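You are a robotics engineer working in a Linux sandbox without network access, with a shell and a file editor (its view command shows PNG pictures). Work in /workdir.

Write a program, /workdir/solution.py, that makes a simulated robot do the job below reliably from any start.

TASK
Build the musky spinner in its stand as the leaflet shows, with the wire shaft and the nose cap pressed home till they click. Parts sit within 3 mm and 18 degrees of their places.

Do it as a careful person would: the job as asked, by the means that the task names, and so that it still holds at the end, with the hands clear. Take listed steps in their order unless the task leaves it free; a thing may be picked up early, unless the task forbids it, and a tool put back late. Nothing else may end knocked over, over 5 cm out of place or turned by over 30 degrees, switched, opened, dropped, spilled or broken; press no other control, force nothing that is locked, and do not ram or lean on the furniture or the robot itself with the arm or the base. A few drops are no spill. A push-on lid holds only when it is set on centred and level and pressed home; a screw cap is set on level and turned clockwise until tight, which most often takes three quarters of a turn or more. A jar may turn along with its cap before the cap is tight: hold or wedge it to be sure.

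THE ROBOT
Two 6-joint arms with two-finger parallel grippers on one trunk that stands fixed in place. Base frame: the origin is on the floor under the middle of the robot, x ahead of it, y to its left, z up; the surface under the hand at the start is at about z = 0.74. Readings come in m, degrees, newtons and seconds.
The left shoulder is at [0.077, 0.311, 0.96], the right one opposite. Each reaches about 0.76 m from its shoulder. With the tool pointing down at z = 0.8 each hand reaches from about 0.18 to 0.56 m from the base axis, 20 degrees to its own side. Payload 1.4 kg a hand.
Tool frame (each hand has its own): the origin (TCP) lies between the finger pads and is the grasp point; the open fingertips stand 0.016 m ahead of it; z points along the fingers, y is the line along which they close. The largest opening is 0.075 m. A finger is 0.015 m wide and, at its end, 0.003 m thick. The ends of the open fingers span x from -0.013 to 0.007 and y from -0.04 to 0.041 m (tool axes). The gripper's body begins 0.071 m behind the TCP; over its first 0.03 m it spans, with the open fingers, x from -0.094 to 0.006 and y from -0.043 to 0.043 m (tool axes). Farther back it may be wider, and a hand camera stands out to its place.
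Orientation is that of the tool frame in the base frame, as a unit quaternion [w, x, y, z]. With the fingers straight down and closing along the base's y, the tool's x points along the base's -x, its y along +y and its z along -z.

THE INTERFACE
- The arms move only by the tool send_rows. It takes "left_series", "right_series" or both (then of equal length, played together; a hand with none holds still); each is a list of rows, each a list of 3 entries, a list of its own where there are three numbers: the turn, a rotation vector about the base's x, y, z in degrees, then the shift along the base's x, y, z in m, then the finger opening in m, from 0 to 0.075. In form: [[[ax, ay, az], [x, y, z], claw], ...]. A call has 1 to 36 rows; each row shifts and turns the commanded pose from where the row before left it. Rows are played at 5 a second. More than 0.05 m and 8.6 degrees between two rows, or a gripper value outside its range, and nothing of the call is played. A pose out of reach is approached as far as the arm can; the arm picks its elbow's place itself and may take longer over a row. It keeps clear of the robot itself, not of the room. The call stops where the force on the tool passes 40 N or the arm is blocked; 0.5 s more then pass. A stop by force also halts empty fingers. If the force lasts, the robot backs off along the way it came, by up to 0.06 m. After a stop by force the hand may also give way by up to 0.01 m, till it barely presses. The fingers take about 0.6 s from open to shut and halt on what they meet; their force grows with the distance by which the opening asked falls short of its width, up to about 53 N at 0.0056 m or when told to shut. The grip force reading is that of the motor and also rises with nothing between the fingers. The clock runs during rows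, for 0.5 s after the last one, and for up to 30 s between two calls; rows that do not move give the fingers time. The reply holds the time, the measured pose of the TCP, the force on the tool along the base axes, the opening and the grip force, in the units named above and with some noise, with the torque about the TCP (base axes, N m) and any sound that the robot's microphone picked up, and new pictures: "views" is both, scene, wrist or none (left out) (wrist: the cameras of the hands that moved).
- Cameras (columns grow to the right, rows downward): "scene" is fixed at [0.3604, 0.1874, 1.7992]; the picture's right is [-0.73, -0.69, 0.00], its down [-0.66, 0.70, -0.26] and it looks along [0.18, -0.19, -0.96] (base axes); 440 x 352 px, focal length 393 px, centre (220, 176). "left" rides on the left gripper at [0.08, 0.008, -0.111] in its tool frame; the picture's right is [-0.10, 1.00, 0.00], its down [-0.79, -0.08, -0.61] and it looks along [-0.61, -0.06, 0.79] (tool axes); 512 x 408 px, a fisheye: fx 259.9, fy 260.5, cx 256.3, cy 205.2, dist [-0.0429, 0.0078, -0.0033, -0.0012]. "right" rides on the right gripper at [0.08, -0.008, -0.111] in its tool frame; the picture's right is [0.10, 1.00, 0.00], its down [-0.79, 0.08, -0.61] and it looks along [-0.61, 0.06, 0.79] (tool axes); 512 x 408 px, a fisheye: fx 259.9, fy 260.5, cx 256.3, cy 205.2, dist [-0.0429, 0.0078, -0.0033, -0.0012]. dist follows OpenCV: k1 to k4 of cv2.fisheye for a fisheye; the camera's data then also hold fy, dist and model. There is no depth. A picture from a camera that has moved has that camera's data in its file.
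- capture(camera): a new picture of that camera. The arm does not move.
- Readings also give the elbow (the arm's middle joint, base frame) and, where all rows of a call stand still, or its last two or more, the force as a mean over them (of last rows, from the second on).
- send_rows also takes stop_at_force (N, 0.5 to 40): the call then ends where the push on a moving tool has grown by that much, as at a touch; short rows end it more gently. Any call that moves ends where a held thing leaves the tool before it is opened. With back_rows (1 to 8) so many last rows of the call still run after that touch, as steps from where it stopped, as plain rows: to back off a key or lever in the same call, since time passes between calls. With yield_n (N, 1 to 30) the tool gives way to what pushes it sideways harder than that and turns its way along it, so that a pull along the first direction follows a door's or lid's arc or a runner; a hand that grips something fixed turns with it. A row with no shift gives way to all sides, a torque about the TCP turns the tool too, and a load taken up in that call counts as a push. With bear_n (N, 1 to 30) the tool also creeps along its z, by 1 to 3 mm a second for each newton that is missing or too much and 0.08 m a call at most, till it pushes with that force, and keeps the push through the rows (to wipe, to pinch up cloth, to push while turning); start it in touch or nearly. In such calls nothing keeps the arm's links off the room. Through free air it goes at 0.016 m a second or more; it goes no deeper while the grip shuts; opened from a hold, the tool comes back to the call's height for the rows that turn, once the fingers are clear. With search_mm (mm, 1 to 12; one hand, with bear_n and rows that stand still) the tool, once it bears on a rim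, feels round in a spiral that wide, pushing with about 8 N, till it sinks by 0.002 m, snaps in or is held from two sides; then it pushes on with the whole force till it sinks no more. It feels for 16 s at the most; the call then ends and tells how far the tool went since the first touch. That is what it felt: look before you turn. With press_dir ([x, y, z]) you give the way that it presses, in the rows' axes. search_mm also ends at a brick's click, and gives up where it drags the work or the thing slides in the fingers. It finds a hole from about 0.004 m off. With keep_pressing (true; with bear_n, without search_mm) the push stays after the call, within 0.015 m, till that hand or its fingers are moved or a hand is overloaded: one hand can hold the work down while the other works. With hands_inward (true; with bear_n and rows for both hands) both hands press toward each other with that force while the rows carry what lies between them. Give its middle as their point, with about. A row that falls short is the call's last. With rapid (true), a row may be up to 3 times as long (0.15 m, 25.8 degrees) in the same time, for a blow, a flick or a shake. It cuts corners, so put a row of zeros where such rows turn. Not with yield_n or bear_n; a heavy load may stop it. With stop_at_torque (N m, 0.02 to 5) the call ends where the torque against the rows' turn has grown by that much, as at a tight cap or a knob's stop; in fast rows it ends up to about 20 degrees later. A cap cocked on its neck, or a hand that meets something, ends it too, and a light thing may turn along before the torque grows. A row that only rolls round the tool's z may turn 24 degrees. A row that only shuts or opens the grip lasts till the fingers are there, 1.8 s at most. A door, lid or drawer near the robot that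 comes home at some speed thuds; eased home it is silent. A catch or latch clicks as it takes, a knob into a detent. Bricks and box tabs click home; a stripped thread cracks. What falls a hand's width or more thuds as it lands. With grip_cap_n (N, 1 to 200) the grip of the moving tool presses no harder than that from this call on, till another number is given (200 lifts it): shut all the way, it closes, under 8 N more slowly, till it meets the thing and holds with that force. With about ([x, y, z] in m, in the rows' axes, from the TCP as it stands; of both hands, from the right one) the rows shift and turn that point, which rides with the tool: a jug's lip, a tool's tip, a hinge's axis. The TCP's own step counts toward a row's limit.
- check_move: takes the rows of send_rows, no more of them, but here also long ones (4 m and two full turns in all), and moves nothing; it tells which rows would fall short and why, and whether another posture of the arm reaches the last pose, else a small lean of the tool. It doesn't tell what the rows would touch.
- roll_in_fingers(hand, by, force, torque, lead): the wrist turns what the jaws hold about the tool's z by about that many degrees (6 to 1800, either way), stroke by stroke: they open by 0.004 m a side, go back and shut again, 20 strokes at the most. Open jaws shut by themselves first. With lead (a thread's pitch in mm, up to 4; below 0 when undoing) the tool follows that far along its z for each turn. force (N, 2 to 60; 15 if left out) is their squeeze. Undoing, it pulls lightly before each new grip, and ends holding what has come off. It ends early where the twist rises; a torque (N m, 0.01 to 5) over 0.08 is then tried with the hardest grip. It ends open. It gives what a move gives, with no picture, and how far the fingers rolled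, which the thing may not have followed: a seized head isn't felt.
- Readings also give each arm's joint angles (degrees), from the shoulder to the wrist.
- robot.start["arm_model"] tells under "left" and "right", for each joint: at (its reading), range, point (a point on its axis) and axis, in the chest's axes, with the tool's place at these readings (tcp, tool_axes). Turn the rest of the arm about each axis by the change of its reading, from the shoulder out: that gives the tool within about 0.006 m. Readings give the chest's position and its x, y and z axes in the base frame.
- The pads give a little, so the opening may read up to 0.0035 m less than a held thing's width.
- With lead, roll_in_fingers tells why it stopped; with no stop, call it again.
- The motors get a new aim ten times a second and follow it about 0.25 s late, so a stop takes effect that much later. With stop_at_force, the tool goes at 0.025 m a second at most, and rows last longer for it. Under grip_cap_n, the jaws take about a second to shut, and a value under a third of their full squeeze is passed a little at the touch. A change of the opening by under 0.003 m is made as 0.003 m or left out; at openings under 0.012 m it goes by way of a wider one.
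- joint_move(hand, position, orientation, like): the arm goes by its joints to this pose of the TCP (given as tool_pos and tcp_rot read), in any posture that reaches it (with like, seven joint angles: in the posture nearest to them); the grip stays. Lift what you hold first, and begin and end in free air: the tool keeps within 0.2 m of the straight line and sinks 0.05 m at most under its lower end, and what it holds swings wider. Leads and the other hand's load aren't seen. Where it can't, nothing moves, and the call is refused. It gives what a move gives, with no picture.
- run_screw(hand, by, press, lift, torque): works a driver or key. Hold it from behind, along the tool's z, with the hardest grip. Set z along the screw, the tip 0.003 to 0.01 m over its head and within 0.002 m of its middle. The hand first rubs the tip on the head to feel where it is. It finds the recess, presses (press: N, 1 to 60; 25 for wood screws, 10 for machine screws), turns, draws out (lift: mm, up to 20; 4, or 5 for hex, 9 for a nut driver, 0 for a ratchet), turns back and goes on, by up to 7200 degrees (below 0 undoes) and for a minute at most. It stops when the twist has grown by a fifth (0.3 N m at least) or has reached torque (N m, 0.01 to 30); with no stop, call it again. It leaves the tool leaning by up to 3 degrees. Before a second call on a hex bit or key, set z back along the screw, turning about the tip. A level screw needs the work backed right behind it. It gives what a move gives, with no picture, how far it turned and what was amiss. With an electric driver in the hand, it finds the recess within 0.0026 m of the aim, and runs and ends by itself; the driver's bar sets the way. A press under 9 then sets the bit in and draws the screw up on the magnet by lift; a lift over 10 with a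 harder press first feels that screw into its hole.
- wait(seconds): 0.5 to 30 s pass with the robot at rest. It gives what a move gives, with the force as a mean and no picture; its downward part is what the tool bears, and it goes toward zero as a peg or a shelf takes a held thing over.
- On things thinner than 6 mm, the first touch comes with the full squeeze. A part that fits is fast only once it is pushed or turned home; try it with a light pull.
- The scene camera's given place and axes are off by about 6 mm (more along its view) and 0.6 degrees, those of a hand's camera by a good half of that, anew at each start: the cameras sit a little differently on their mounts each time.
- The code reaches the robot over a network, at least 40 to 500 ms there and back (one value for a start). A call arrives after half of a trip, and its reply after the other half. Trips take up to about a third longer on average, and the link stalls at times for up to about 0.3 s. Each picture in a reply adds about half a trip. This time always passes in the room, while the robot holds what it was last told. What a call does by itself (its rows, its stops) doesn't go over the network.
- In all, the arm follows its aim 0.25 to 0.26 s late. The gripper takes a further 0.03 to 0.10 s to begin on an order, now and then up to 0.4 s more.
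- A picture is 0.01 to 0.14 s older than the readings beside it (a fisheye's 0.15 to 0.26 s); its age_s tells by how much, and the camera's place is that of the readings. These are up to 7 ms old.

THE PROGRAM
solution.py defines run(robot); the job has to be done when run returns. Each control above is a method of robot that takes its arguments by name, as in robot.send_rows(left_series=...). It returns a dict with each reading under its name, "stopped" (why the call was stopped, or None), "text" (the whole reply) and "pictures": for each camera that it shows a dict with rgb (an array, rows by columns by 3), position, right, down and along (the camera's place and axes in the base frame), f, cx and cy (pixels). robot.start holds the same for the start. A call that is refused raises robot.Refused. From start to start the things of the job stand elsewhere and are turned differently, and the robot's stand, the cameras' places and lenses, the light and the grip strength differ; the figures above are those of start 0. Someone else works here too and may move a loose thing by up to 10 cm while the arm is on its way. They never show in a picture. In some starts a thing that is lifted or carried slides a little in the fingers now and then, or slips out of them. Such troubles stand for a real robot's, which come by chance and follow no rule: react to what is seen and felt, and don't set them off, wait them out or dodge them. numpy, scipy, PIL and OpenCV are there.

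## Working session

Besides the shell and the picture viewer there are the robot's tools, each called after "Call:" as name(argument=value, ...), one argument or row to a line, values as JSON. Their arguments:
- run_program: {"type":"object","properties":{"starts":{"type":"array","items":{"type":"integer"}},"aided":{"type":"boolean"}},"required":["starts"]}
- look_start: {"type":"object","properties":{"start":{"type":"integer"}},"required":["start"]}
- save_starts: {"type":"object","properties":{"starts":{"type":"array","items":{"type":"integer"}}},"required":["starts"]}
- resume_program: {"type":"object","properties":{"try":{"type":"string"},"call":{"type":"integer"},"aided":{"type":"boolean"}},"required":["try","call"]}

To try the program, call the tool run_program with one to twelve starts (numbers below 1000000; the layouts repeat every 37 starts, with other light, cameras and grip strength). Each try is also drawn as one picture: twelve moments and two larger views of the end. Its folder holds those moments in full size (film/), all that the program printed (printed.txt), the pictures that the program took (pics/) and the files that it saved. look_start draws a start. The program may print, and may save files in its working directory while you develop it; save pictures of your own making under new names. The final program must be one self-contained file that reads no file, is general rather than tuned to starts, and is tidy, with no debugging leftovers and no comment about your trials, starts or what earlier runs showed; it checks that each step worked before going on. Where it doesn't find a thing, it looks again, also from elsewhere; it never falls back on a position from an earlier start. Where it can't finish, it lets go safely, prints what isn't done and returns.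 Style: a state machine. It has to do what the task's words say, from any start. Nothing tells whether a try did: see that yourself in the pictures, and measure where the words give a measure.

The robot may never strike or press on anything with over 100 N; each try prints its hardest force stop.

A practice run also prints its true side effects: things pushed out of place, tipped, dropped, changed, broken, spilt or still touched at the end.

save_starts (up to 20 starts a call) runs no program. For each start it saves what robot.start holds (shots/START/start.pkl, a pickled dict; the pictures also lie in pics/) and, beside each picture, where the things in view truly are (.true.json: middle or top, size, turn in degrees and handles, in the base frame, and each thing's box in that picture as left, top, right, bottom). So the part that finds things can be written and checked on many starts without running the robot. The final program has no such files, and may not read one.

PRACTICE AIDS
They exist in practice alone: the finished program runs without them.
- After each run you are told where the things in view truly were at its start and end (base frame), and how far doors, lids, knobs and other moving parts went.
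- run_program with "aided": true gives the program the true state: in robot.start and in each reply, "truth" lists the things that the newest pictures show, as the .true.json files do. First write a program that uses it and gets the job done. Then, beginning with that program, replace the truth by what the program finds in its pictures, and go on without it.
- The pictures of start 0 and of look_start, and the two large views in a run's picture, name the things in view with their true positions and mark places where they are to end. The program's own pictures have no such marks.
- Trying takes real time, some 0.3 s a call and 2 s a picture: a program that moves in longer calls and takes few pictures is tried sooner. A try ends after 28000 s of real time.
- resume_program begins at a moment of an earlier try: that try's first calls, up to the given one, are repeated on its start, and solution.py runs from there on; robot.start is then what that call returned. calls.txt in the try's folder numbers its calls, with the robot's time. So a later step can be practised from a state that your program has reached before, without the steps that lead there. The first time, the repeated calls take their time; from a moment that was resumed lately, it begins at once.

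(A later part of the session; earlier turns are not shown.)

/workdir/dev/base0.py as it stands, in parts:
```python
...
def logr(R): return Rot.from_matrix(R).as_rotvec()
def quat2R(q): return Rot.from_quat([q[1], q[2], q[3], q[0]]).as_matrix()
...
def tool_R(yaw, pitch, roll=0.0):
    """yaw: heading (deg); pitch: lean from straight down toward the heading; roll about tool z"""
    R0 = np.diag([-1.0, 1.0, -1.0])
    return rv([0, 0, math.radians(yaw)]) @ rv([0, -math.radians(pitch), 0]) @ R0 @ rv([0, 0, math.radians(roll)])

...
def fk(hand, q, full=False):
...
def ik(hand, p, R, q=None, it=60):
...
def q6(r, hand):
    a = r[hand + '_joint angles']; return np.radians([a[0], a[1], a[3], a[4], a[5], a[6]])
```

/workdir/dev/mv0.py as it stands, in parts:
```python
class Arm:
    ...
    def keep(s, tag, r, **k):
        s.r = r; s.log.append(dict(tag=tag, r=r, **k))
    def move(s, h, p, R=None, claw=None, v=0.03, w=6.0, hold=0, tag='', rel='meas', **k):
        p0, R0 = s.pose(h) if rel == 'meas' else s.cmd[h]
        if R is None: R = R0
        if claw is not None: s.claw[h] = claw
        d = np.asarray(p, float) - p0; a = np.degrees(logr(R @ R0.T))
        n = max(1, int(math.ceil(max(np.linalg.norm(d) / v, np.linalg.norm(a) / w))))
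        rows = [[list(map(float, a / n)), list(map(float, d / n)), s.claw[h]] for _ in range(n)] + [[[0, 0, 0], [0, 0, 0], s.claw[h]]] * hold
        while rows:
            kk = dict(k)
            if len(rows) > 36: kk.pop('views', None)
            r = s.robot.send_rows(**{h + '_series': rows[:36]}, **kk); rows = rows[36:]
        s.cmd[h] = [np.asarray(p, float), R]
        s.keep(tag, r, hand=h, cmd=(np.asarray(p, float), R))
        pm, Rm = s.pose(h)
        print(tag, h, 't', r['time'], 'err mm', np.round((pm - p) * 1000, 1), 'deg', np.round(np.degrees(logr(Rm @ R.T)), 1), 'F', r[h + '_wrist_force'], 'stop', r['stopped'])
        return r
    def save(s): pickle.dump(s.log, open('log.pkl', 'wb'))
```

```bash
cd /workdir; ls runs/003_start0 runs/003_start0/pics | tr '\n' ' '; echo; cut -c1-250 runs/003_start0/calls.txt; head -c 700 runs/003_start0/printed.txt; echo; python3 - <<'E'
import pickle
L=pickle.load(open('runs/003_start0/log.pkl','rb'))
print(L[4]['r']['text'][:300]); print(L[4]['r']['text'][-700:])
E
```

```text
runs/003_start0: calls.txt film film.png log.pkl pics printed.txt solution.py  runs/003_start0/pics: 000_left.json 000_left.png 000_right.json 000_right.png 000_scene.json 000_scene.png 001_right.json 001_right.png 002_right.json 002_right.png 003_right.json 003_right.png 005_right.json 005_right.png 006_right.json 006_right.png 006_scene.json 006_scene.png 008_right.json 008_right.png 011_right.json 011_right.png 012_right.json 012_right.png 015_left.json 015_left.png 016_left.json 016_left.png 017_left.json 017_left.png 019_left.json 019_left.png 019_scene.json 019_scene.png 
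1 2.2 s send_rows
2 4.5 s send_rows
3 6.1 s send_rows
4 7.6 s send_rows
5 8.8 s send_rows
6 10.9 s send_rows
7 13.2 s send_rows
8 14.6 s send_rows
9 16.2 s send_rows
10 17.8 s send_rows
11 19.6 s send_rows
12 22.1 s send_rows
13 24.0 s send_rows
14 26.1 s send_rows
15 27.5 s send_rows
16 29.6 s send_rows
/workdir/runs/003_start0 ['Refused', 'start']
{'truth': [{'name': 'wire stand', 'centre': [0.464, 0.029, 0.78], 'size': [0.11, 0.11, 0.062], 'yaw': 106.0, 'tilt': 0, 'foot_top_z': [0.749, 0.811]}, {'name': 'silicone skirt', 'centre': [0.463, 0.35, 0.773], 'size': [0.032, 0.032, 0.048], 'yaw': 39.0, 'tilt': 0, 'foot_top_z': [0.749, 0.797]}, {'name': 'bullet weight', 'centre': [0.45, 0.201, 0.774], 'size': [0.016, 0.016, 0.022], 'yaw': -87.0, 'tilt': 0, 'foot_top_z': [0.763, 0.785]}, {'name': 'glass bead', 'centre': [0.455, -0.059, 0.769], 'size': [0.014, 0.014, 0.012], 'yaw': -87.0, 'tilt': 0, 'foot_top_z': [0.763, 0.775]}, {'name': 'brass body', 'centre': [0.466, 0.272, 0.776], 'size': [0.01
time: 8.8
left_tool_pos: [0.2638, 0.4591, 0.9703]
left_tcp_rot: [-0.003, -0.001, 1.0, 0.004]
left_wrist_force: [-0.1, -0.5, 0.4]
left_torque: [0.0, 0.0, 0.0]
left_opening: 0.075
left_finger_force: 0.2
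left_joint angles: [-32.4, 4.9, 0.0, 101.8, 73.3, 90.6, -32.3]
left_elbow: [0.0961, 0.323, 1.223]
r
2
left_joint angles: [-32.4, 4.9, 0.0, 101.8, 73.3, 90.6, -32.3]
left_elbow: [0.0961, 0.323, 1.223]
right_tool_pos: [0.735, -0.0363, 0.8337]
right_tcp_rot: [0.507, -0.113, 0.852, 0.068]
right_wrist_force: [-1.2, -0.5, 0.6]
right_torque: [-0.03, 0.02, 0.03]
right_opening: 0.075
right_finger_force: 0.0
right_joint angles: [22.6, 85.9, 0.0, 16.0, 16.9, 96.5, 3.6]
right_elbow: [0.3219, -0.1909, 0.979]
right hand out of reach, approached as far as the arm can: row 2 (row 2: the arm is stretched; short by 0.028 m and 1.0 degrees)
right joints allow a turn about the tool's z of: [20.0, -120.0]
chest position: [-0.0001, -0.0001, 0.9599]
chest axes: [[1.0, 0.0, 0.0], [0.0, 1.0, 0.0], [0.0, 0.0, 1.0]]
```

```bash
cd /workdir; cat > dev/mont.py <<'E'
import sys
from PIL import Image
# usage: mont.py out cols scale [crop l,t,r,b] [rot] files...
out=sys.argv[1];cols=int(sys.argv[2]);sc=float(sys.argv[3]);a=sys.argv[4:]
crop=None;rot=False
if ',' in a[0]: crop=tuple(map(int,a[0].split(',')));a=a[1:]
if a[0]=='rot': rot=True;a=a[1:]
ims=[Image.open(f).convert('RGB') for f in a]
if crop: ims=[i.crop(crop) for i in ims]
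if rot: ims=[i.rotate(180) for i in ims]
ims=[i.resize((int(i.width*sc),int(i.height*sc)),Image.BICUBIC) for i in ims]
w=max(i.width for i in ims);h=max(i.height for i in ims)
W=Image.new('RGB',(w*cols,h*((len(ims)+cols-1)//cols)))
for k,i in enumerate(ims): W.paste(i,((k%cols)*w,(k//cols)*h))
W.save(out)
E
P=runs/003_start0/pics; python3 dev/mont.py pics/a.png 2 1.6 rot $P/002_right.png $P/003_right.png $P/005_right.png $P/006_right.png
python3 dev/mont.py pics/b.png 3 1.2 rot $P/008_right.png $P/011_right.png $P/012_right.png $P/016_left.png $P/017_left.png $P/019_left.png
```

```text
(no output)
```

View /workdir/pics/a.png

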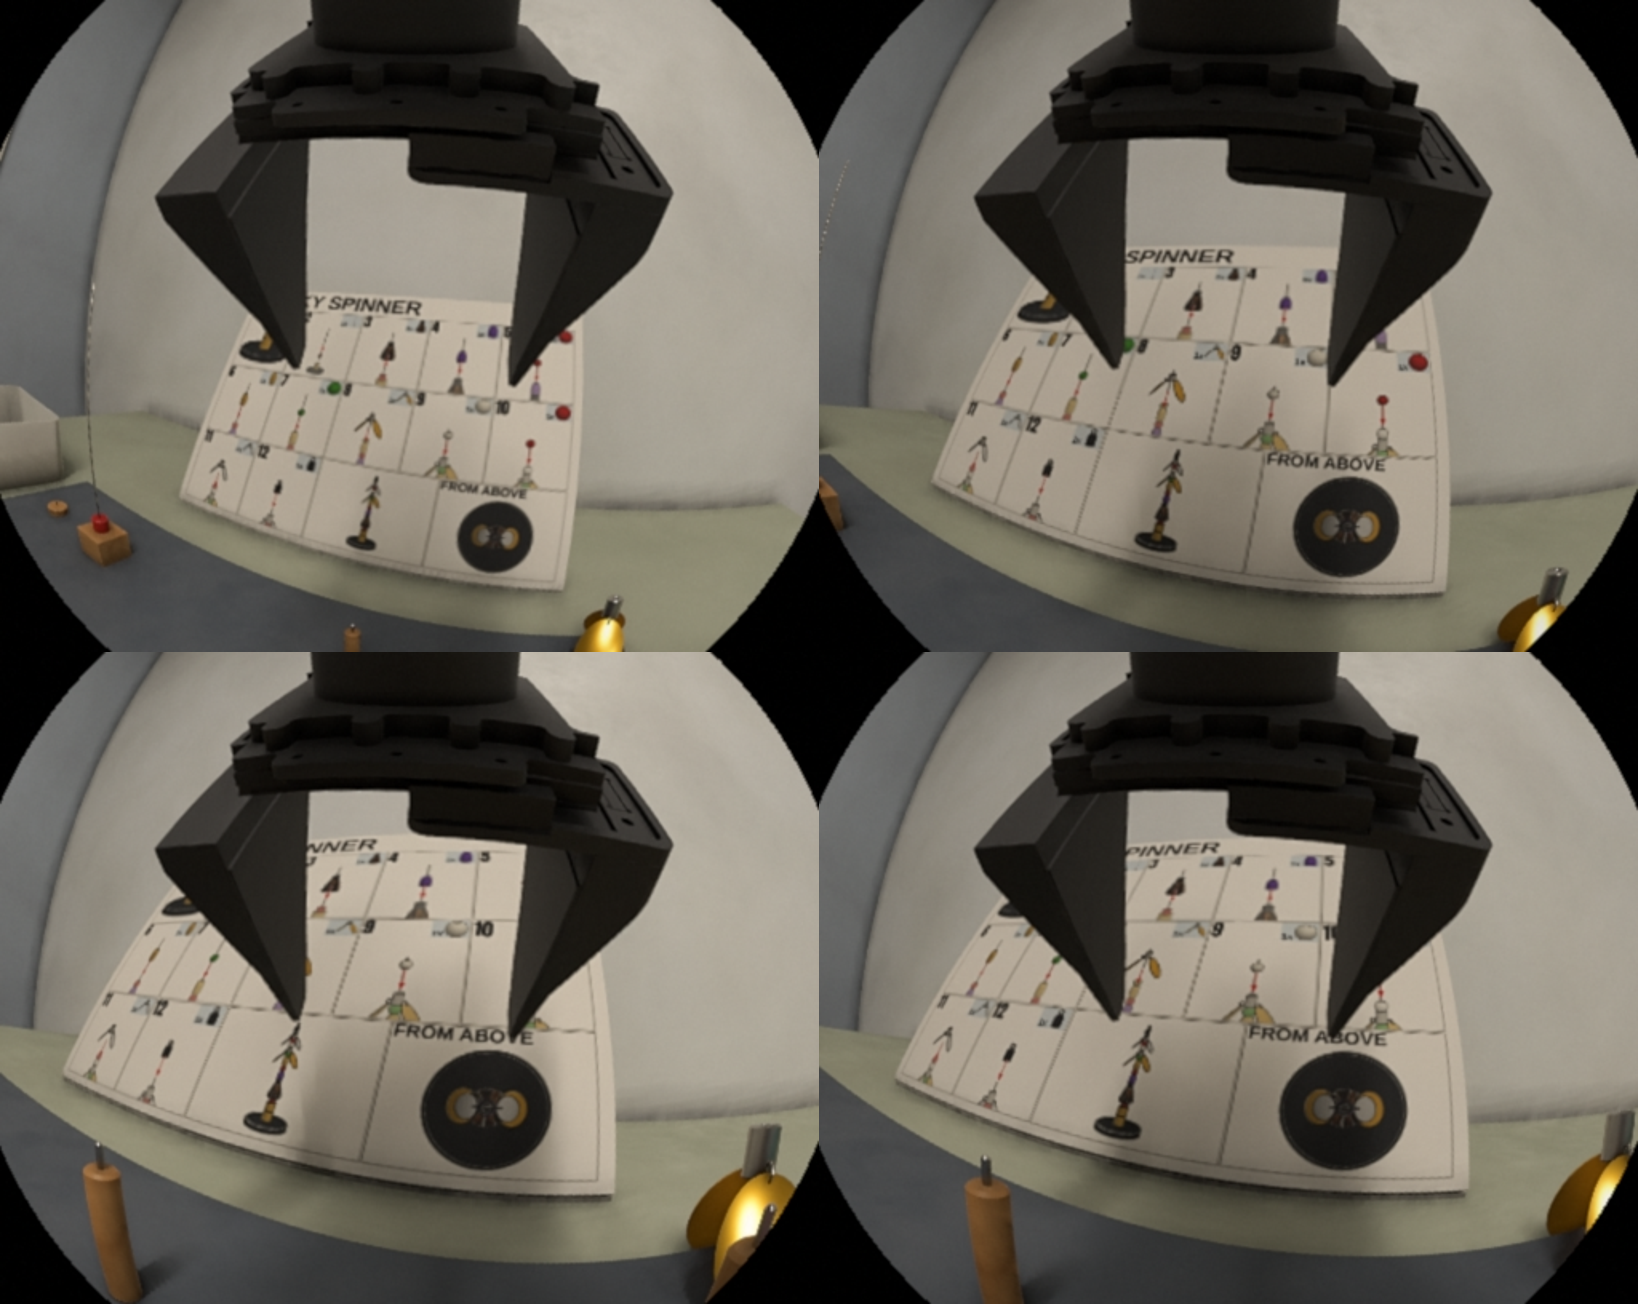

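View /workdir/pics/b.png

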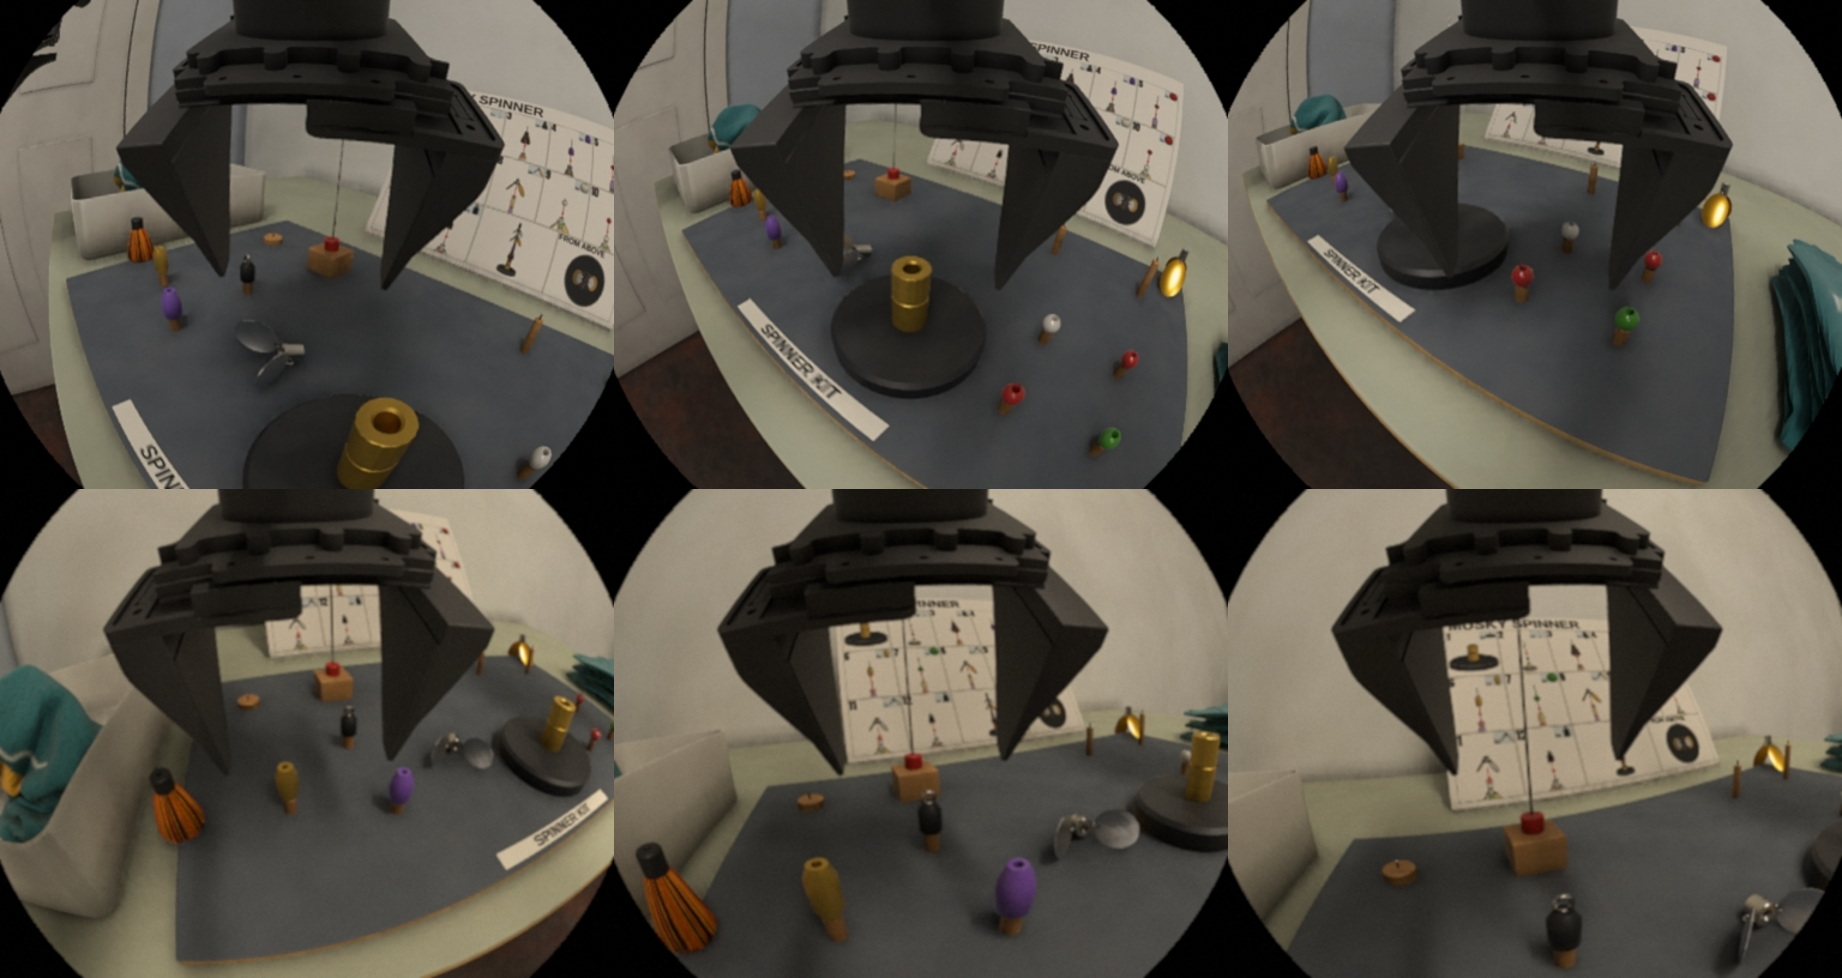

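```bash
cd /workdir; P=runs/003_start0/pics; python3 - <<'E'
from PIL import Image
P='/workdir/runs/003_start0/pics/'
def c(f,box,s):
    im=Image.open(P+f).rotate(180).crop(box); return im.resize((int(im.width*s),int(im.height*s)),Image.LANCZOS)
W=Image.new('RGB',(1700,1150))
W.paste(c('006_right.png',(50,130,400,330),3.2),(0,0))
W.paste(c('008_right.png',(180,250,270,330),6),(1130,0))
W.paste(c('017_left.png',(0,200,460,400),2.4),(0,650))
W.paste(c('003_right.png',(420,340,512,408),5),(1130,490))
W.paste(c('019_left.png',(220,250,512,408),2),(1110,830))
W.save('/workdir/pics/a.png')
E
```

```text
(no output)
```

View /workdir/pics/a.png

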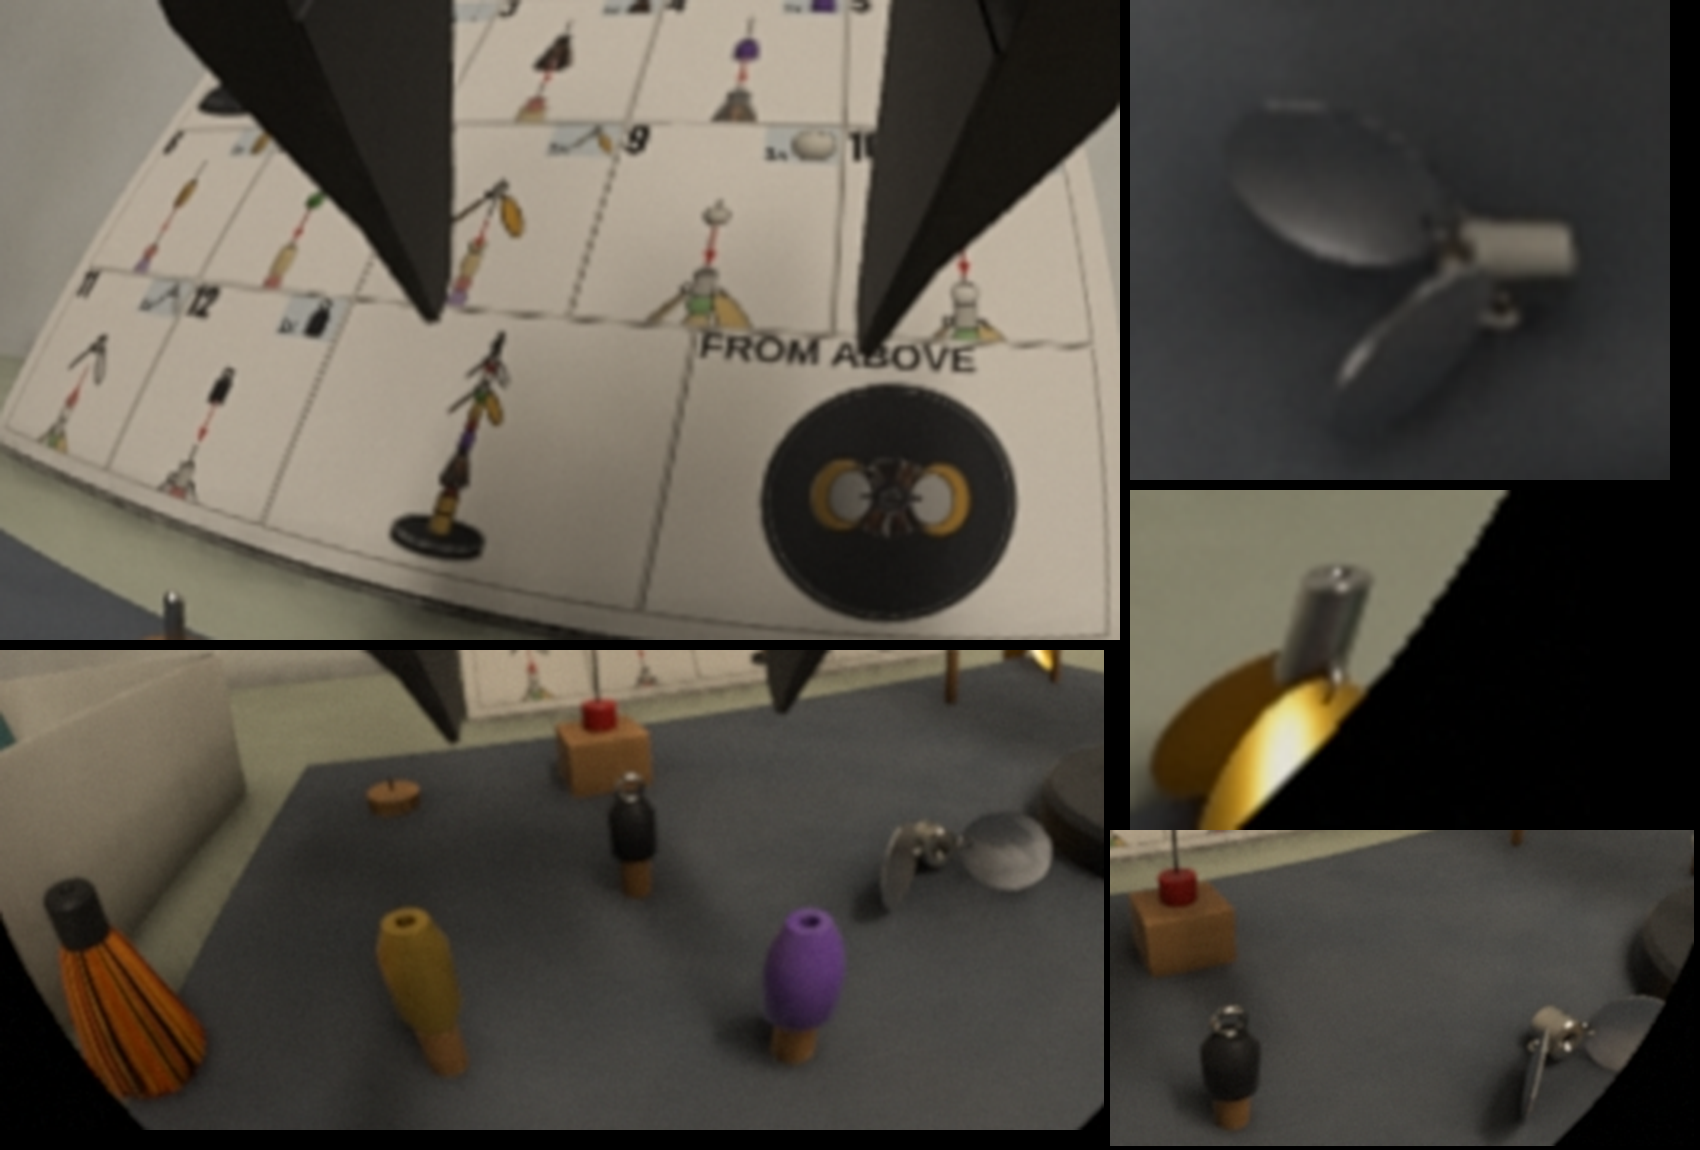

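```bash
cd /workdir
cat > dev/x2.py <<'E'

def run(robot):
    A = Arm(robot)
    h = 'right'
    A.move(h, [0.40, -0.02, 1.02], tool_R(40, 45), rel='cmd', hold=3, tag='a')
    for k in range(3):
        A.move(h, A.cmd[h][0], A.cmd[h][1], rel='cmd', tag='still')
    r = robot.wait(seconds=3); print(r[h+'_tool_pos'], r['time'])
    q0, e = ik(h, *A.cmd[h])
    def goq(q, tag, **k):
        p, R = fk(h, q); A.move(h, p, R, rel='cmd', tag=tag, **k); A.log[-1]['qc'] = q.copy()
    for j in range(6):
        seq = list(np.arange(0.3, 1.81, 0.3)) + list(np.arange(1.5, -1.81, -0.3)) + list(np.arange(-1.5, 0.01, 0.3))
        for a in seq:
            q = q0.copy(); q[j] += np.radians(a); goq(q, 'j%d' % j)
    rng = np.random.default_rng(0)
    for k in range(40):
        goq(q0 + np.radians(rng.uniform(-1.5, 1.5, 6)), 'rnd')
    A.save()
E
cat dev/base0.py dev/mv0.py dev/x2.py > solution.py; sed -i "s/^        print(tag, h, 't'/        if tag in ('a','still'): print(tag, h, 't'/" solution.py
```

```text
(no output)
```

Call:
run_program(
  starts=[0],
)

```text
start 0: the program ran to its end; ended at 178 s after 189 calls; force stops 0; side effects: none; picture: runs/004_start0/film.png
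truly, at the start (base frame, m): wire stand middle [0.464, 0.029, 0.78], turned 106.0 degrees; silicone skirt middle [0.463, 0.35, 0.773], turned 39.0 degrees; bullet weight middle [0.45, 0.201, 0.774], turned -87.0 degrees; glass bead middle [0.455, -0.059, 0.769], turned -87.0 degrees; brass body middle [0.466, 0.272, 0.776], turned -87.0 degrees; glass bead middle [0.459, -0.129, 0.769], turned -87.0 degrees; large twin spoon middle [0.712, -0.172, 0.77], turned 167.0 degrees; glass bead middle [0.525, -0.055, 0.769], turned -87.0 degrees; glass bead middle [0.529, -0.125, 0.769], turned -87.0 degrees; small twin spoon middle [0.492, 0.128, 0.76], turned -110.0 degrees; wire shaft middle [0.63, 0.206, 0.865], turned -87.0 degrees; nose cap middle [0.53, 0.216, 0.776], turned -87.0 degrees; teal t-shirt middle [0.526, 0.514, 0.779], its own corners (two of the hem, then the upper outer ends) [[0.521, 0.434, 0.746], [0.503, 0.509, 0.745], [0.624, 0.531, 0.745], [0.453, 0.453, 0.747]], the middle of its top edge [0.579, 0.606, 0.746], 17% lying open; shallow basket middle [0.536, 0.505, 0.78], turned 0.0 degrees; folded teal t-shirt middle [0.532, -0.352, 0.792], turned -90.0 degrees; spinner kit board middle [0.548, 0.076, 0.77], turned -87.0 degrees
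truly, at the end (base frame, m): wire stand middle [0.464, 0.029, 0.78], turned 106.0 degrees; silicone skirt middle [0.463, 0.35, 0.773], turned 39.0 degrees; bullet weight middle [0.45, 0.201, 0.774], turned -87.0 degrees; glass bead middle [0.455, -0.059, 0.769], turned -87.0 degrees; brass body middle [0.466, 0.272, 0.776], turned -87.0 degrees; glass bead middle [0.459, -0.129, 0.769], turned -87.0 degrees; large twin spoon middle [0.712, -0.172, 0.77], turned 167.0 degrees; glass bead middle [0.525, -0.055, 0.769], turned -87.0 degrees; glass bead middle [0.529, -0.125, 0.769], turned -87.0 degrees; small twin spoon middle [0.492, 0.128, 0.76], turned -110.0 degrees; wire shaft middle [0.63, 0.206, 0.865], turned -87.0 degrees; nose cap middle [0.53, 0.216, 0.776], turned -87.0 degrees; teal t-shirt middle [0.526, 0.514, 0.779], its own corners (two of the hem, then the upper outer ends) [[0.521, 0.434, 0.746], [0.503, 0.509, 0.745], [0.624, 0.531, 0.745], [0.453, 0.453, 0.747]], the middle of its top edge [0.579, 0.606, 0.746], 17% lying open; spinner kit board middle [0.548, 0.076, 0.77], turned -87.0 degrees; shallow basket middle [0.536, 0.505, 0.78], turned 0.0 degrees; folded teal t-shirt middle [0.532, -0.352, 0.792], turned -90.0 degrees
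a right t 3.2 err mm [ 0.2 -0.6 -1.9] deg [-0.2  0.4 -0.5] F [1.2, 1.6, 0.7] stop None
still right t 4.2 err mm [ 0.2 -0.6 -1.9] deg [-0.2  0.4 -0.5] F [2.0, 1.3, 1.0] stop None
still right t 5.0 err mm [ 0.2 -0.6 -1.9] deg [-0.2  0.4 -0.5] F [1.4, 1.6, 0.1] stop None
still right t 6.0 err mm [ 0.1 -0.7 -1.9] deg [-0.2  0.4 -0.5] F [1.0, 1.6, 0.8] stop None
[0.4, -0.0207, 1.018] 9.7
```

```bash
cd /workdir; python3 -c "import matplotlib" ; cat > dev/plot.py <<'E'
import numpy as np, cv2
def panel(series,w=420,h=300,title='',lines=True,xr=None,yr=None):
    im=np.full((h,w,3),255,np.uint8)
    X=np.concatenate([np.asarray(s[0],float) for s in series]);Y=np.concatenate([np.asarray(s[1],float) for s in series])
    x0,x1=xr or (X.min(),X.max());y0,y1=yr or (Y.min(),Y.max())
    if x1-x0<1e-9:x1+=1
    if y1-y0<1e-9:y1+=1
    f=lambda x,y:(int(45+(x-x0)/(x1-x0)*(w-55)),int(h-20-(y-y0)/(y1-y0)*(h-40)))
    for t in np.linspace(0,1,5):
        cv2.line(im,f(x0,y0+t*(y1-y0)),f(x1,y0+t*(y1-y0)),(225,225,225));cv2.line(im,f(x0+t*(x1-x0),y0),f(x0+t*(x1-x0),y1),(225,225,225))
        cv2.putText(im,'%.3g'%(y0+t*(y1-y0)),(0,f(x0,y0+t*(y1-y0))[1]+4),0,0.38,(0,0,0));cv2.putText(im,'%.3g'%(x0+t*(x1-x0)),(f(x0+t*(x1-x0),y0)[0]-14,h-5),0,0.38,(0,0,0))
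    cols=[(200,0,0),(0,0,220),(0,150,0),(0,140,200),(160,0,160),(90,90,90)]
    for k,(x,y) in enumerate(series):
        P=[f(a,b) for a,b in zip(x,y)]
        for i,p in enumerate(P):
            cv2.circle(im,p,2,cols[k%6],-1)
            if lines and i: cv2.line(im,P[i-1],p,cols[k%6])
    cv2.putText(im,title,(50,13),0,0.45,(0,0,0));return im
def grid(ps,cols,out):
    while len(ps)%cols: ps.append(np.full_like(ps[0],255))
    cv2.imwrite(out,np.vstack([np.hstack(ps[i:i+cols]) for i in range(0,len(ps),cols)]))
E
cat > dev/an2.py <<'E'
import sys; sys.path.insert(0,'dev')
from base0 import *; from plot import *
np.set_printoptions(precision=2,suppress=True,linewidth=160)
def qfine(r,h):
    q=q6(r,h);q0=q.copy();p=np.array(r[h+'_tool_pos'])-(np.array(r['chest position'])-[0,0,.96])*0;R=quat2R(r[h+'_tcp_rot'])
    for _ in range(2):
        pp,RR,ps,ax=fk(h,q,True)
        J=np.vstack([np.cross(ax,pp-ps).T/6e-5,ax.T/7e-4,np.eye(6)/5e-4])
        e=np.r_[(p-pp)/6e-5,logr(R@RR.T)/7e-4,(q0-q)/5e-4]
        q=q+np.linalg.lstsq(J,e,rcond=None)[0]
    return q
if __name__=='__main__':
  L=pickle.load(open('runs/004_start0/log.pkl','rb'));ps=[]
  for j in range(6):
    S=[l for l in L if l['tag']=='j%d'%j]
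    c=np.degrees([l['qc'] for l in S]);m=np.degrees([qfine(l['r'],'right') for l in S]);c0=c[-1]
    ps.append(panel([(c[:,j]-c0[j],m[:,j]-c0[j])],title='j%d'%j,xr=(-2,2),yr=(-2,2)))
    print(j,np.ptp(m,axis=0))
  S=[l for l in L if l['tag']=='rnd']
  c=np.degrees([l['qc'] for l in S]);m=np.degrees([qfine(l['r'],'right') for l in S])
  for j in range(6):
    ps.append(panel([(c[1:,j]-m[:-1,j],m[1:,j]-c[1:,j])],title='j%d err vs (cmd-prev)'%j,lines=False,xr=(-3,3),yr=(-1,1)))
  grid(ps,3,'pics/a.png')
  print([round(b['r']['time']-a['r']['time'],2) for a,b in zip(S,S[1:])][:10])
E
python3 dev/an2.py
```

```text
0 [3.27 0.09 0.53 0.63 0.33 0.29]
1 [0.21 2.87 0.5  0.69 0.12 0.1 ]
2 [0.28 0.34 3.52 0.7  0.14 0.12]
3 [0.19 0.12 0.34 2.93 0.11 0.11]
4 [0.31 0.08 0.23 0.31 2.69 0.16]
5 [0.22 0.08 0.19 0.12 0.12 2.92]
[1.1, 0.9, 0.9, 1.1, 0.9, 0.9, 0.9, 1.0, 0.9, 0.9]Traceback (most recent call last):
  File "<string>", line 1, in <module>
    import matplotlib
ModuleNotFoundError: No module named 'matplotlib'
```

View /workdir/pics/a.png

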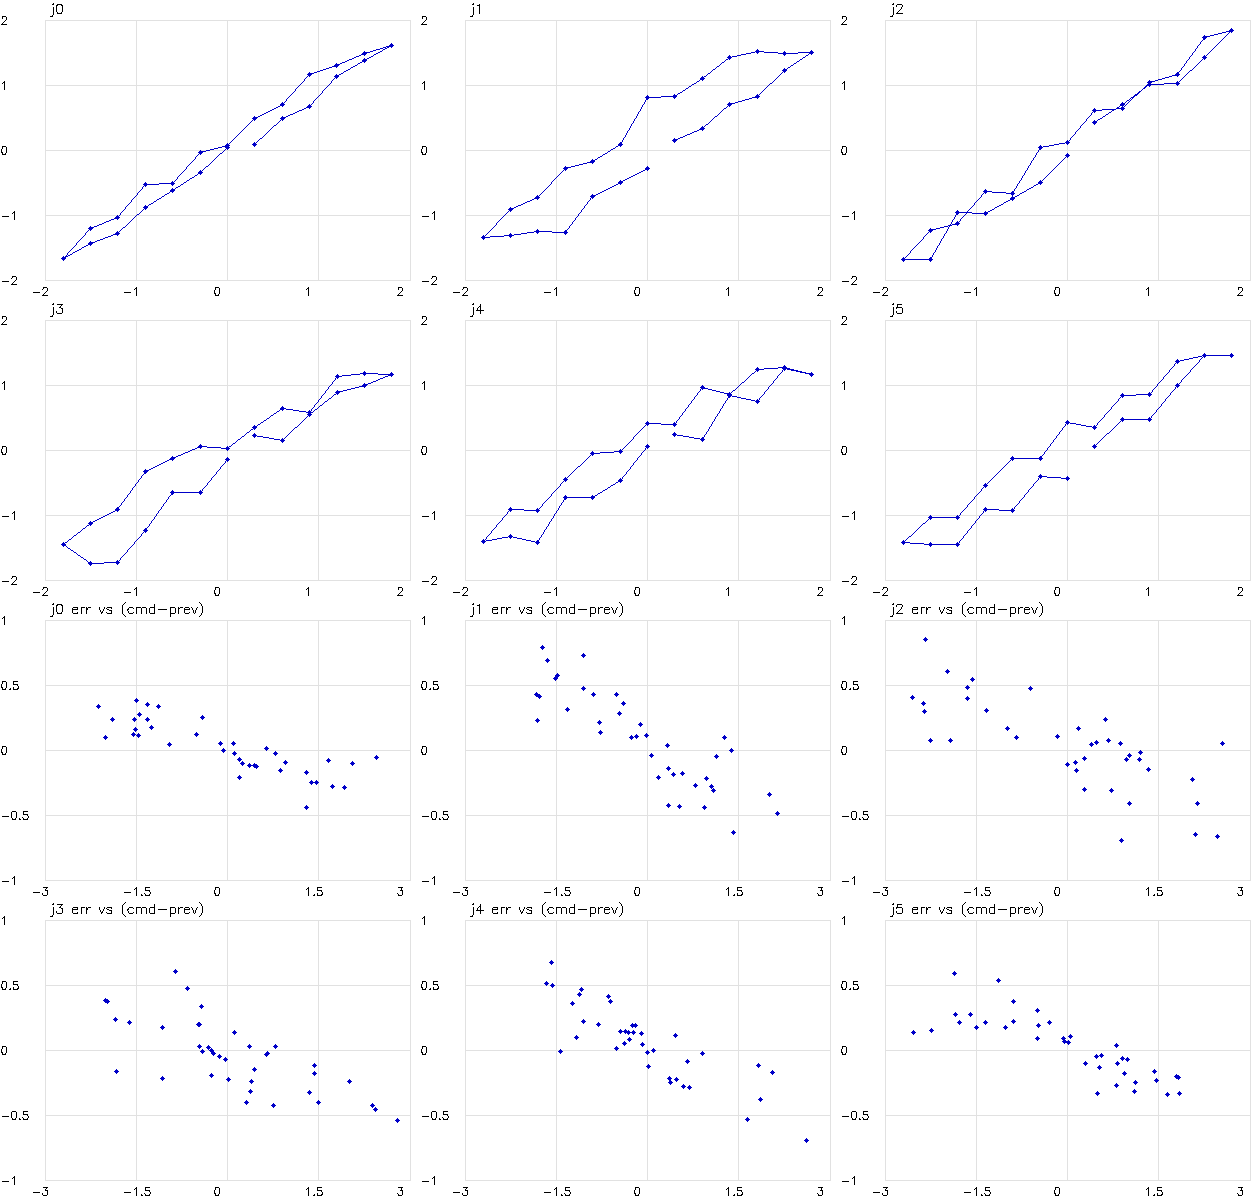

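```bash
cd /workdir; cat > dev/an2b.py <<'E'
import sys; sys.path.insert(0,'dev')
from an2 import *
L=pickle.load(open('runs/004_start0/log.pkl','rb'))
for tag in ('j0','j1','j5'):
  for l in [l for l in L if l['tag']==tag][:16]:
    r=l['r'];print(tag,np.degrees(qfine(r,'right')-l['qc']),(np.array(r['right_tool_pos'])-l['cmd'][0])*1000,r['right_wrist_force'],r['right_torque'])
S=[l for l in L if l['tag']=='rnd']
E=np.array([(np.array(l['r']['right_tool_pos'])-l['cmd'][0])*1000 for l in S]);print(E.mean(0),E.std(0))
E
python3 dev/an2b.py
```

```text
j0 [-0.22  0.12  0.17 -0.02 -0.04  0.15] [ 0.57 -1.38 -1.99] [0.2, 1.6, 0.9] [-0.01, -0.02, -0.01]
j0 [-0.12  0.14  0.17 -0.03  0.09  0.24] [ 0.35 -0.94 -2.09] [-0.8, 0.1, 1.0] [-0.02, 0.01, -0.02]
j0 [-0.23  0.14  0.16 -0.05  0.04  0.16] [ 0.94 -1.5  -1.99] [0.9, 0.9, 1.0] [-0.04, 0.01, 0.01]
j0 [-0.07  0.1   0.22 -0.08  0.07  0.17] [ 0.14 -0.76 -2.09] [-0.4, -0.9, -0.6] [0.04, -0.02, -0.01]
j0 [-0.13  0.08  0.22 -0.06  0.04  0.17] [ 0.25 -1.1  -1.99] [0.2, -0.4, -0.3] [0.0, -0.04, -0.03]
j0 [-0.2   0.09  0.21 -0.06  0.07  0.2 ] [ 0.66 -1.44 -1.89] [-0.6, 0.0, -0.3] [0.04, -0.03, 0.0]
j0 [-0.02  0.09  0.21 -0.07 -0.06  0.08] [-0.35 -0.2  -1.89] [-0.1, -0.3, -1.2] [-0.02, -0.01, -0.07]
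j0 [ 0.1   0.1   0.19 -0.07 -0.03  0.05] [-0.76  0.44 -1.79] [-0.7, 0.3, 0.7] [0.05, 0.04, -0.04]
j0 [0.27 0.13 0.02 0.14 0.08 0.08] [-1.56  1.2  -1.39] [-0.5, -0.5, -0.6] [0.0, -0.02, 0.0]
j0 [ 0.09  0.09 -0.3   0.24  0.08  0.08] [-0.15  0.66  0.81] [1.1, 2.1, 1.2] [0.01, 0.05, 0.01]
j0 [ 0.18  0.09 -0.26  0.17  0.06  0.06] [-0.53  1.22  0.71] [0.0, 0.0, 0.9] [-0.02, 0.03, 0.01]
j0 [ 0.07  0.16 -0.29  0.21 -0.04 -0.04] [0.   0.8  0.31] [-0.5, 0.1, 1.0] [-0.04, 0.01, -0.05]
j0 [ 0.26  0.14 -0.29  0.23  0.18  0.09] [-0.66  1.49  0.41] [0.1, -0.6, 1.0] [-0.02, 0.01, 0.02]
j0 [ 0.08  0.15 -0.31  0.21  0.07 -0.03] [0.19 0.68 0.51] [0.1, -0.2, 0.3] [-0.02, 0.0, -0.01]
j0 [ 0.37  0.12 -0.26  0.14  0.25  0.16] [-0.95  2.08  0.51] [0.7, 1.2, 1.1] [0.02, 0.0, 0.03]
j0 [ 0.17  0.07 -0.25  0.18  0.07  0.07] [-0.49  1.08  0.81] [1.3, 2.2, 1.7] [-0.02, 0.02, -0.06]
j1 [-0.07 -0.16  0.04 -0.06  0.18  0.08] [ 0.56 -0.79  1.01] [1.9, 1.1, 0.9] [0.0, -0.03, -0.05]
j1 [ 0.09 -0.27  0.08 -0.23  0.26  0.15] [0.13 0.22 2.01] [1.0, 0.2, 2.2] [-0.04, 0.05, 0.03]
j1 [ 0.   -0.21  0.06 -0.22  0.24  0.08] [ 0.61 -0.26  1.62] [2.2, 1.8, 2.6] [0.0, 0.06, -0.01]
j1 [ 0.06 -0.38  0.12 -0.27  0.25  0.07] [ 0.3  -0.04  2.62] [0.2, 0.6, 0.4] [0.02, -0.03, 0.02]
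j1 [ 0.08 -0.27  0.16 -0.33  0.24  0.09] [0.3  0.2  1.73] [-2.3, -1.5, -0.7] [0.04, 0.01, -0.02]
j1 [ 0.06 -0.3   0.13 -0.24  0.25  0.1 ] [ 0.2  -0.06  1.94] [-0.6, -1.3, -0.2] [0.02, -0.01, 0.03]
j1 [ 0.05 -0.01  0.12 -0.13  0.23  0.06] [ 0.2  -0.2  -0.37] [-0.5, -0.9, -1.1] [0.02, -0.04, 0.0]
j1 [ 0.07  0.32 -0.24  0.19  0.24  0.14] [ 0.4   0.26 -1.18] [-1.7, -0.9, -1.5] [-0.01, -0.02, 0.0]
j1 [ 0.06  0.53 -0.14 -0.05  0.27  0.08] [ 1.01  0.54 -2.88] [0.6, -0.4, -1.1] [-0.01, 0.0, -0.03]
j1 [ 0.08  0.5  -0.17  0.07  0.25  0.16] [ 0.63  0.52 -2.69] [0.4, 0.9, 0.3] [0.03, -0.01, 0.05]
j1 [ 0.08  0.52 -0.16  0.07  0.23  0.08] [ 0.66  0.51 -2.89] [0.2, 0.3, -0.1] [0.03, -0.02, -0.01]
j1 [ 0.14  0.8  -0.35  0.36  0.26  0.16] [ 0.3   0.8  -4.39] [-0.9, -2.0, -2.6] [0.02, -0.07, 0.02]
j1 [ 0.12  0.38 -0.25  0.17  0.27  0.16] [ 0.35  0.6  -1.5 ] [2.7, 1.8, 1.2] [0.0, -0.02, 0.01]
j1 [ 0.1   0.42 -0.19  0.15  0.25  0.15] [ 0.41  0.51 -2.09] [1.7, 1.4, 0.5] [0.03, -0.03, 0.01]
j1 [ 0.13  0.62 -0.19  0.14  0.26  0.16] [ 0.47  0.83 -3.59] [0.5, -1.0, 0.4] [-0.03, -0.01, -0.01]
j1 [ 0.03  0.47 -0.19  0.04  0.19  0.13] [ 0.94  0.46 -2.29] [0.4, 0.2, -0.3] [-0.02, -0.04, 0.0]
j5 [ 0.16  0.04 -0.08  0.15  0.06 -0.25] [-0.75  0.52 -0.1 ] [-0.3, 1.1, 1.0] [-0.01, 0.01, 0.0]
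j5 [ 0.04  0.05 -0.09  0.16 -0.05 -0.12] [-0.4   0.15 -0.1 ] [-0.4, 0.1, -0.1] [-0.03, 0.0, 0.0]
j5 [ 0.02  0.11 -0.26  0.26 -0.05 -0.43] [ 0.14 -0.03  0.3 ] [-1.5, -1.3, -1.3] [0.02, 0.0, -0.02]
j5 [ 0.1   0.11 -0.26  0.24  0.04 -0.21] [-0.21  0.49  0.3 ] [-1.0, -0.9, -0.7] [-0.01, 0.01, 0.03]
j5 [ 0.02  0.12 -0.26  0.25 -0.01 -0.04] [0.03 0.21 0.29] [-1.1, -1.2, -0.7] [-0.02, -0.03, -0.01]
j5 [ 0.01  0.12 -0.27  0.24 -0.01 -0.34] [0.28 0.03 0.39] [-0.6, -0.5, -0.8] [0.0, -0.01, 0.0]
j5 [ 0.01  0.12 -0.27  0.24 -0.01 -0.04] [0.13 0.21 0.39] [-0.2, -1.5, -0.4] [-0.06, -0.02, 0.02]
j5 [ 0.02  0.11 -0.25  0.15 -0.04  0.17] [0.09 0.59 0.5 ] [-0.7, -1.1, 0.6] [0.0, -0.01, -0.01]
j5 [ 0.09  0.09 -0.24  0.17  0.07 -0.05] [-0.06  0.57  0.6 ] [0.7, 0.8, 0.3] [-0.03, 0.07, 0.01]
j5 [-0.    0.12 -0.25  0.16 -0.03  0.24] [0.2  0.45 0.5 ] [-0.2, -0.5, -0.1] [-0.04, 0.0, -0.01]
j5 [ 0.07  0.12 -0.25  0.16  0.05  0.05] [0.05 0.62 0.4 ] [1.0, -0.2, -0.6] [0.02, 0.05, -0.02]
j5 [ 0.08  0.11 -0.24  0.17  0.05  0.42] [-0.2   0.8   0.41] [0.3, 0.6, 0.7] [-0.01, 0.0, -0.03]
j5 [ 0.02  0.09 -0.22  0.17 -0.03  0.18] [-0.05  0.38  0.4 ] [0.3, 0.6, 0.5] [0.05, 0.03, 0.03]
j5 [ 0.02  0.1  -0.22  0.17 -0.03  0.48] [-0.2   0.55  0.3 ] [0.8, 0.9, 1.6] [0.0, 0.01, 0.01]
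j5 [-0.06  0.11 -0.22  0.18 -0.03  0.35] [0.25 0.03 0.3 ] [-0.9, 1.1, -0.2] [0.01, 0.02, -0.09]
j5 [-0.02  0.09 -0.19  0.15 -0.06  0.16] [0.1 0.2 0.3] [-0.3, 1.4, 0.3] [0.0, 0.0, -0.02]
[ 0.14  0.01 -0.83] [1.2  1.51 3.4 ]
```

```bash
cd /workdir; cat > dev/x3.py <<'E'

def run(robot):
    A = Arm(robot)
    h = 'right'
    A.move(h, [0.40, 0.03, 1.02], tool_R(44, 40), rel='cmd', hold=3, tag='a')
    q0, e = ik(h, *A.cmd[h])
    def path(qs, tag):
        rows = []
        for q in qs:
            p, R = fk(h, q); p0, R0 = A.cmd[h]
            rows.append([list(map(float, np.degrees(logr(R @ R0.T)))), list(map(float, p - p0)), 0.075]); A.cmd[h] = [p, R]
        r = robot.send_rows(right_series=rows); A.keep(tag, r, qc=qs[-1].copy(), cmd=tuple(A.cmd[h]))
    for j in (3, 1, 2):
        for a in list(np.arange(0.07, 1.5, 0.07)) + list(np.arange(1.4, -0.01, -0.07)):
            q = q0.copy(); q[j] += np.radians(a); path([q], 'f%d' % j)
    # the same approach, repeated
    d = np.radians([1.5, -1.5, -1.5, -2, 2, 2])
    for k in range(10):
        path([q0 + d, q0 + d, q0], 'rep1')
    for k in range(10):
        path([q0 + d, q0 + d, q0 + .66 * d, q0 + .33 * d, q0], 'rep3')
    for k in range(10):
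        s = np.radians([.05, .05, .05, .05, .05, .05]) * k
        path([q0 + d + s, q0 + d + s, q0 + s], 'shift')
    # decaying dither
    rng = np.random.default_rng(0)
    for k in range(16):
        s = np.radians(rng.uniform(-.7, .7, 6))
        path([q0 + s + d * a for a in (.8, .8, -.6, -.6, .45, .45, -.3, -.3, .2, .2, -.1, -.1, 0)], 'dith')
    for k in range(6):
        path([q0 + d * 3, q0 + d * 3, q0], 'ev0')
        for i in range(3):
            r = robot.wait(seconds=0.5 if i < 2 else 3); A.keep('ev', r, qc=q0.copy(), cmd=tuple(A.cmd[h]))
    A.save()
E
cat dev/base0.py dev/mv0.py dev/x3.py > solution.py
```

```text
(no output)
```

Call:
run_program(
  starts=[1],
)

```text
start 1: the program crashed; ended at 194 s after 174 calls; force stops 0; side effects: none; picture: runs/005_start1/film.png
truly, at the start (base frame, m): wire stand middle [0.476, -0.031, 0.78], turned 92.0 degrees; silicone skirt middle [0.446, 0.266, 0.773], turned -154.0 degrees; bullet weight middle [0.396, 0.154, 0.774], turned -91.0 degrees; glass bead middle [0.38, -0.106, 0.769], turned -91.0 degrees; brass body middle [0.418, 0.223, 0.776], turned -91.0 degrees; glass bead middle [0.378, -0.176, 0.769], turned -91.0 degrees; large twin spoon middle [0.587, -0.205, 0.775], turned -117.0 degrees; glass bead middle [0.45, -0.107, 0.769], turned -91.0 degrees; glass bead middle [0.448, -0.177, 0.769], turned -91.0 degrees; small twin spoon middle [0.419, 0.152, 0.76], turned -171.0 degrees; wire shaft middle [0.576, 0.145, 0.865], turned -91.0 degrees; nose cap middle [0.476, 0.162, 0.776], turned -91.0 degrees; teal t-shirt middle [0.476, 0.464, 0.779], its own corners (two of the hem, then the upper outer ends) [[0.471, 0.383, 0.746], [0.453, 0.459, 0.745], [0.574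, 0.481, 0.745], [0.403, 0.403, 0.747]], the middle of its top edge [0.529, 0.556, 0.746], 17% lying open; shallow basket middle [0.486, 0.455, 0.78], turned 0.0 degrees; spinner kit board middle [0.483, 0.022, 0.77], turned -91.0 degrees; folded teal t-shirt middle [0.482, -0.402, 0.792], turned -90.0 degrees
truly, at the end (base frame, m): wire stand middle [0.476, -0.031, 0.78], turned 92.0 degrees; silicone skirt middle [0.446, 0.266, 0.773], turned -154.0 degrees; bullet weight middle [0.396, 0.154, 0.774], turned -91.0 degrees; glass bead middle [0.38, -0.106, 0.769], turned -91.0 degrees; brass body middle [0.418, 0.223, 0.776], turned -91.0 degrees; glass bead middle [0.378, -0.176, 0.769], turned -91.0 degrees; large twin spoon middle [0.587, -0.205, 0.775], turned -117.0 degrees; glass bead middle [0.45, -0.107, 0.769], turned -91.0 degrees; glass bead middle [0.448, -0.177, 0.769], turned -91.0 degrees; small twin spoon middle [0.419, 0.152, 0.76], turned -171.0 degrees; wire shaft middle [0.576, 0.145, 0.865], turned -91.0 degrees; nose cap middle [0.476, 0.162, 0.776], turned -91.0 degrees; teal t-shirt middle [0.476, 0.464, 0.779], its own corners (two of the hem, then the upper outer ends) [[0.471, 0.383, 0.746], [0.453, 0.459, 0.745], [0.574, 0.481, 0.745], [0.403, 0.403, 0.747]], the middle of its top edge [0.529, 0.556, 0.746], 17% lying open; spinner kit board middle [0.483, 0.022, 0.77], turned -91.0 degrees; shallow basket middle [0.486, 0.455, 0.78], turned 0.0 degrees
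a right t 3.2 err mm [ 0.3 -3.  -0.8] deg [-0.2  0.1 -0.3] F [-0.5, -0.4, -0.5] stop None
Traceback (most recent call last):
  File "solution.py", line 109, in run
    path([q0 + d * 3, q0 + d * 3, q0], 'ev0')
    ~~~~^^^^^^^^^^^^^^^^^^^^^^^^^^^^^^^^^^^^^
  File "solution.py", line 90, in path
    r = robot.send_rows(right_series=rows); A.keep(tag, r, qc=qs[-1].copy(), cmd=tuple(A.cmd[h]))
Refused: row 1 steps farther than a row can; nothing moved
```

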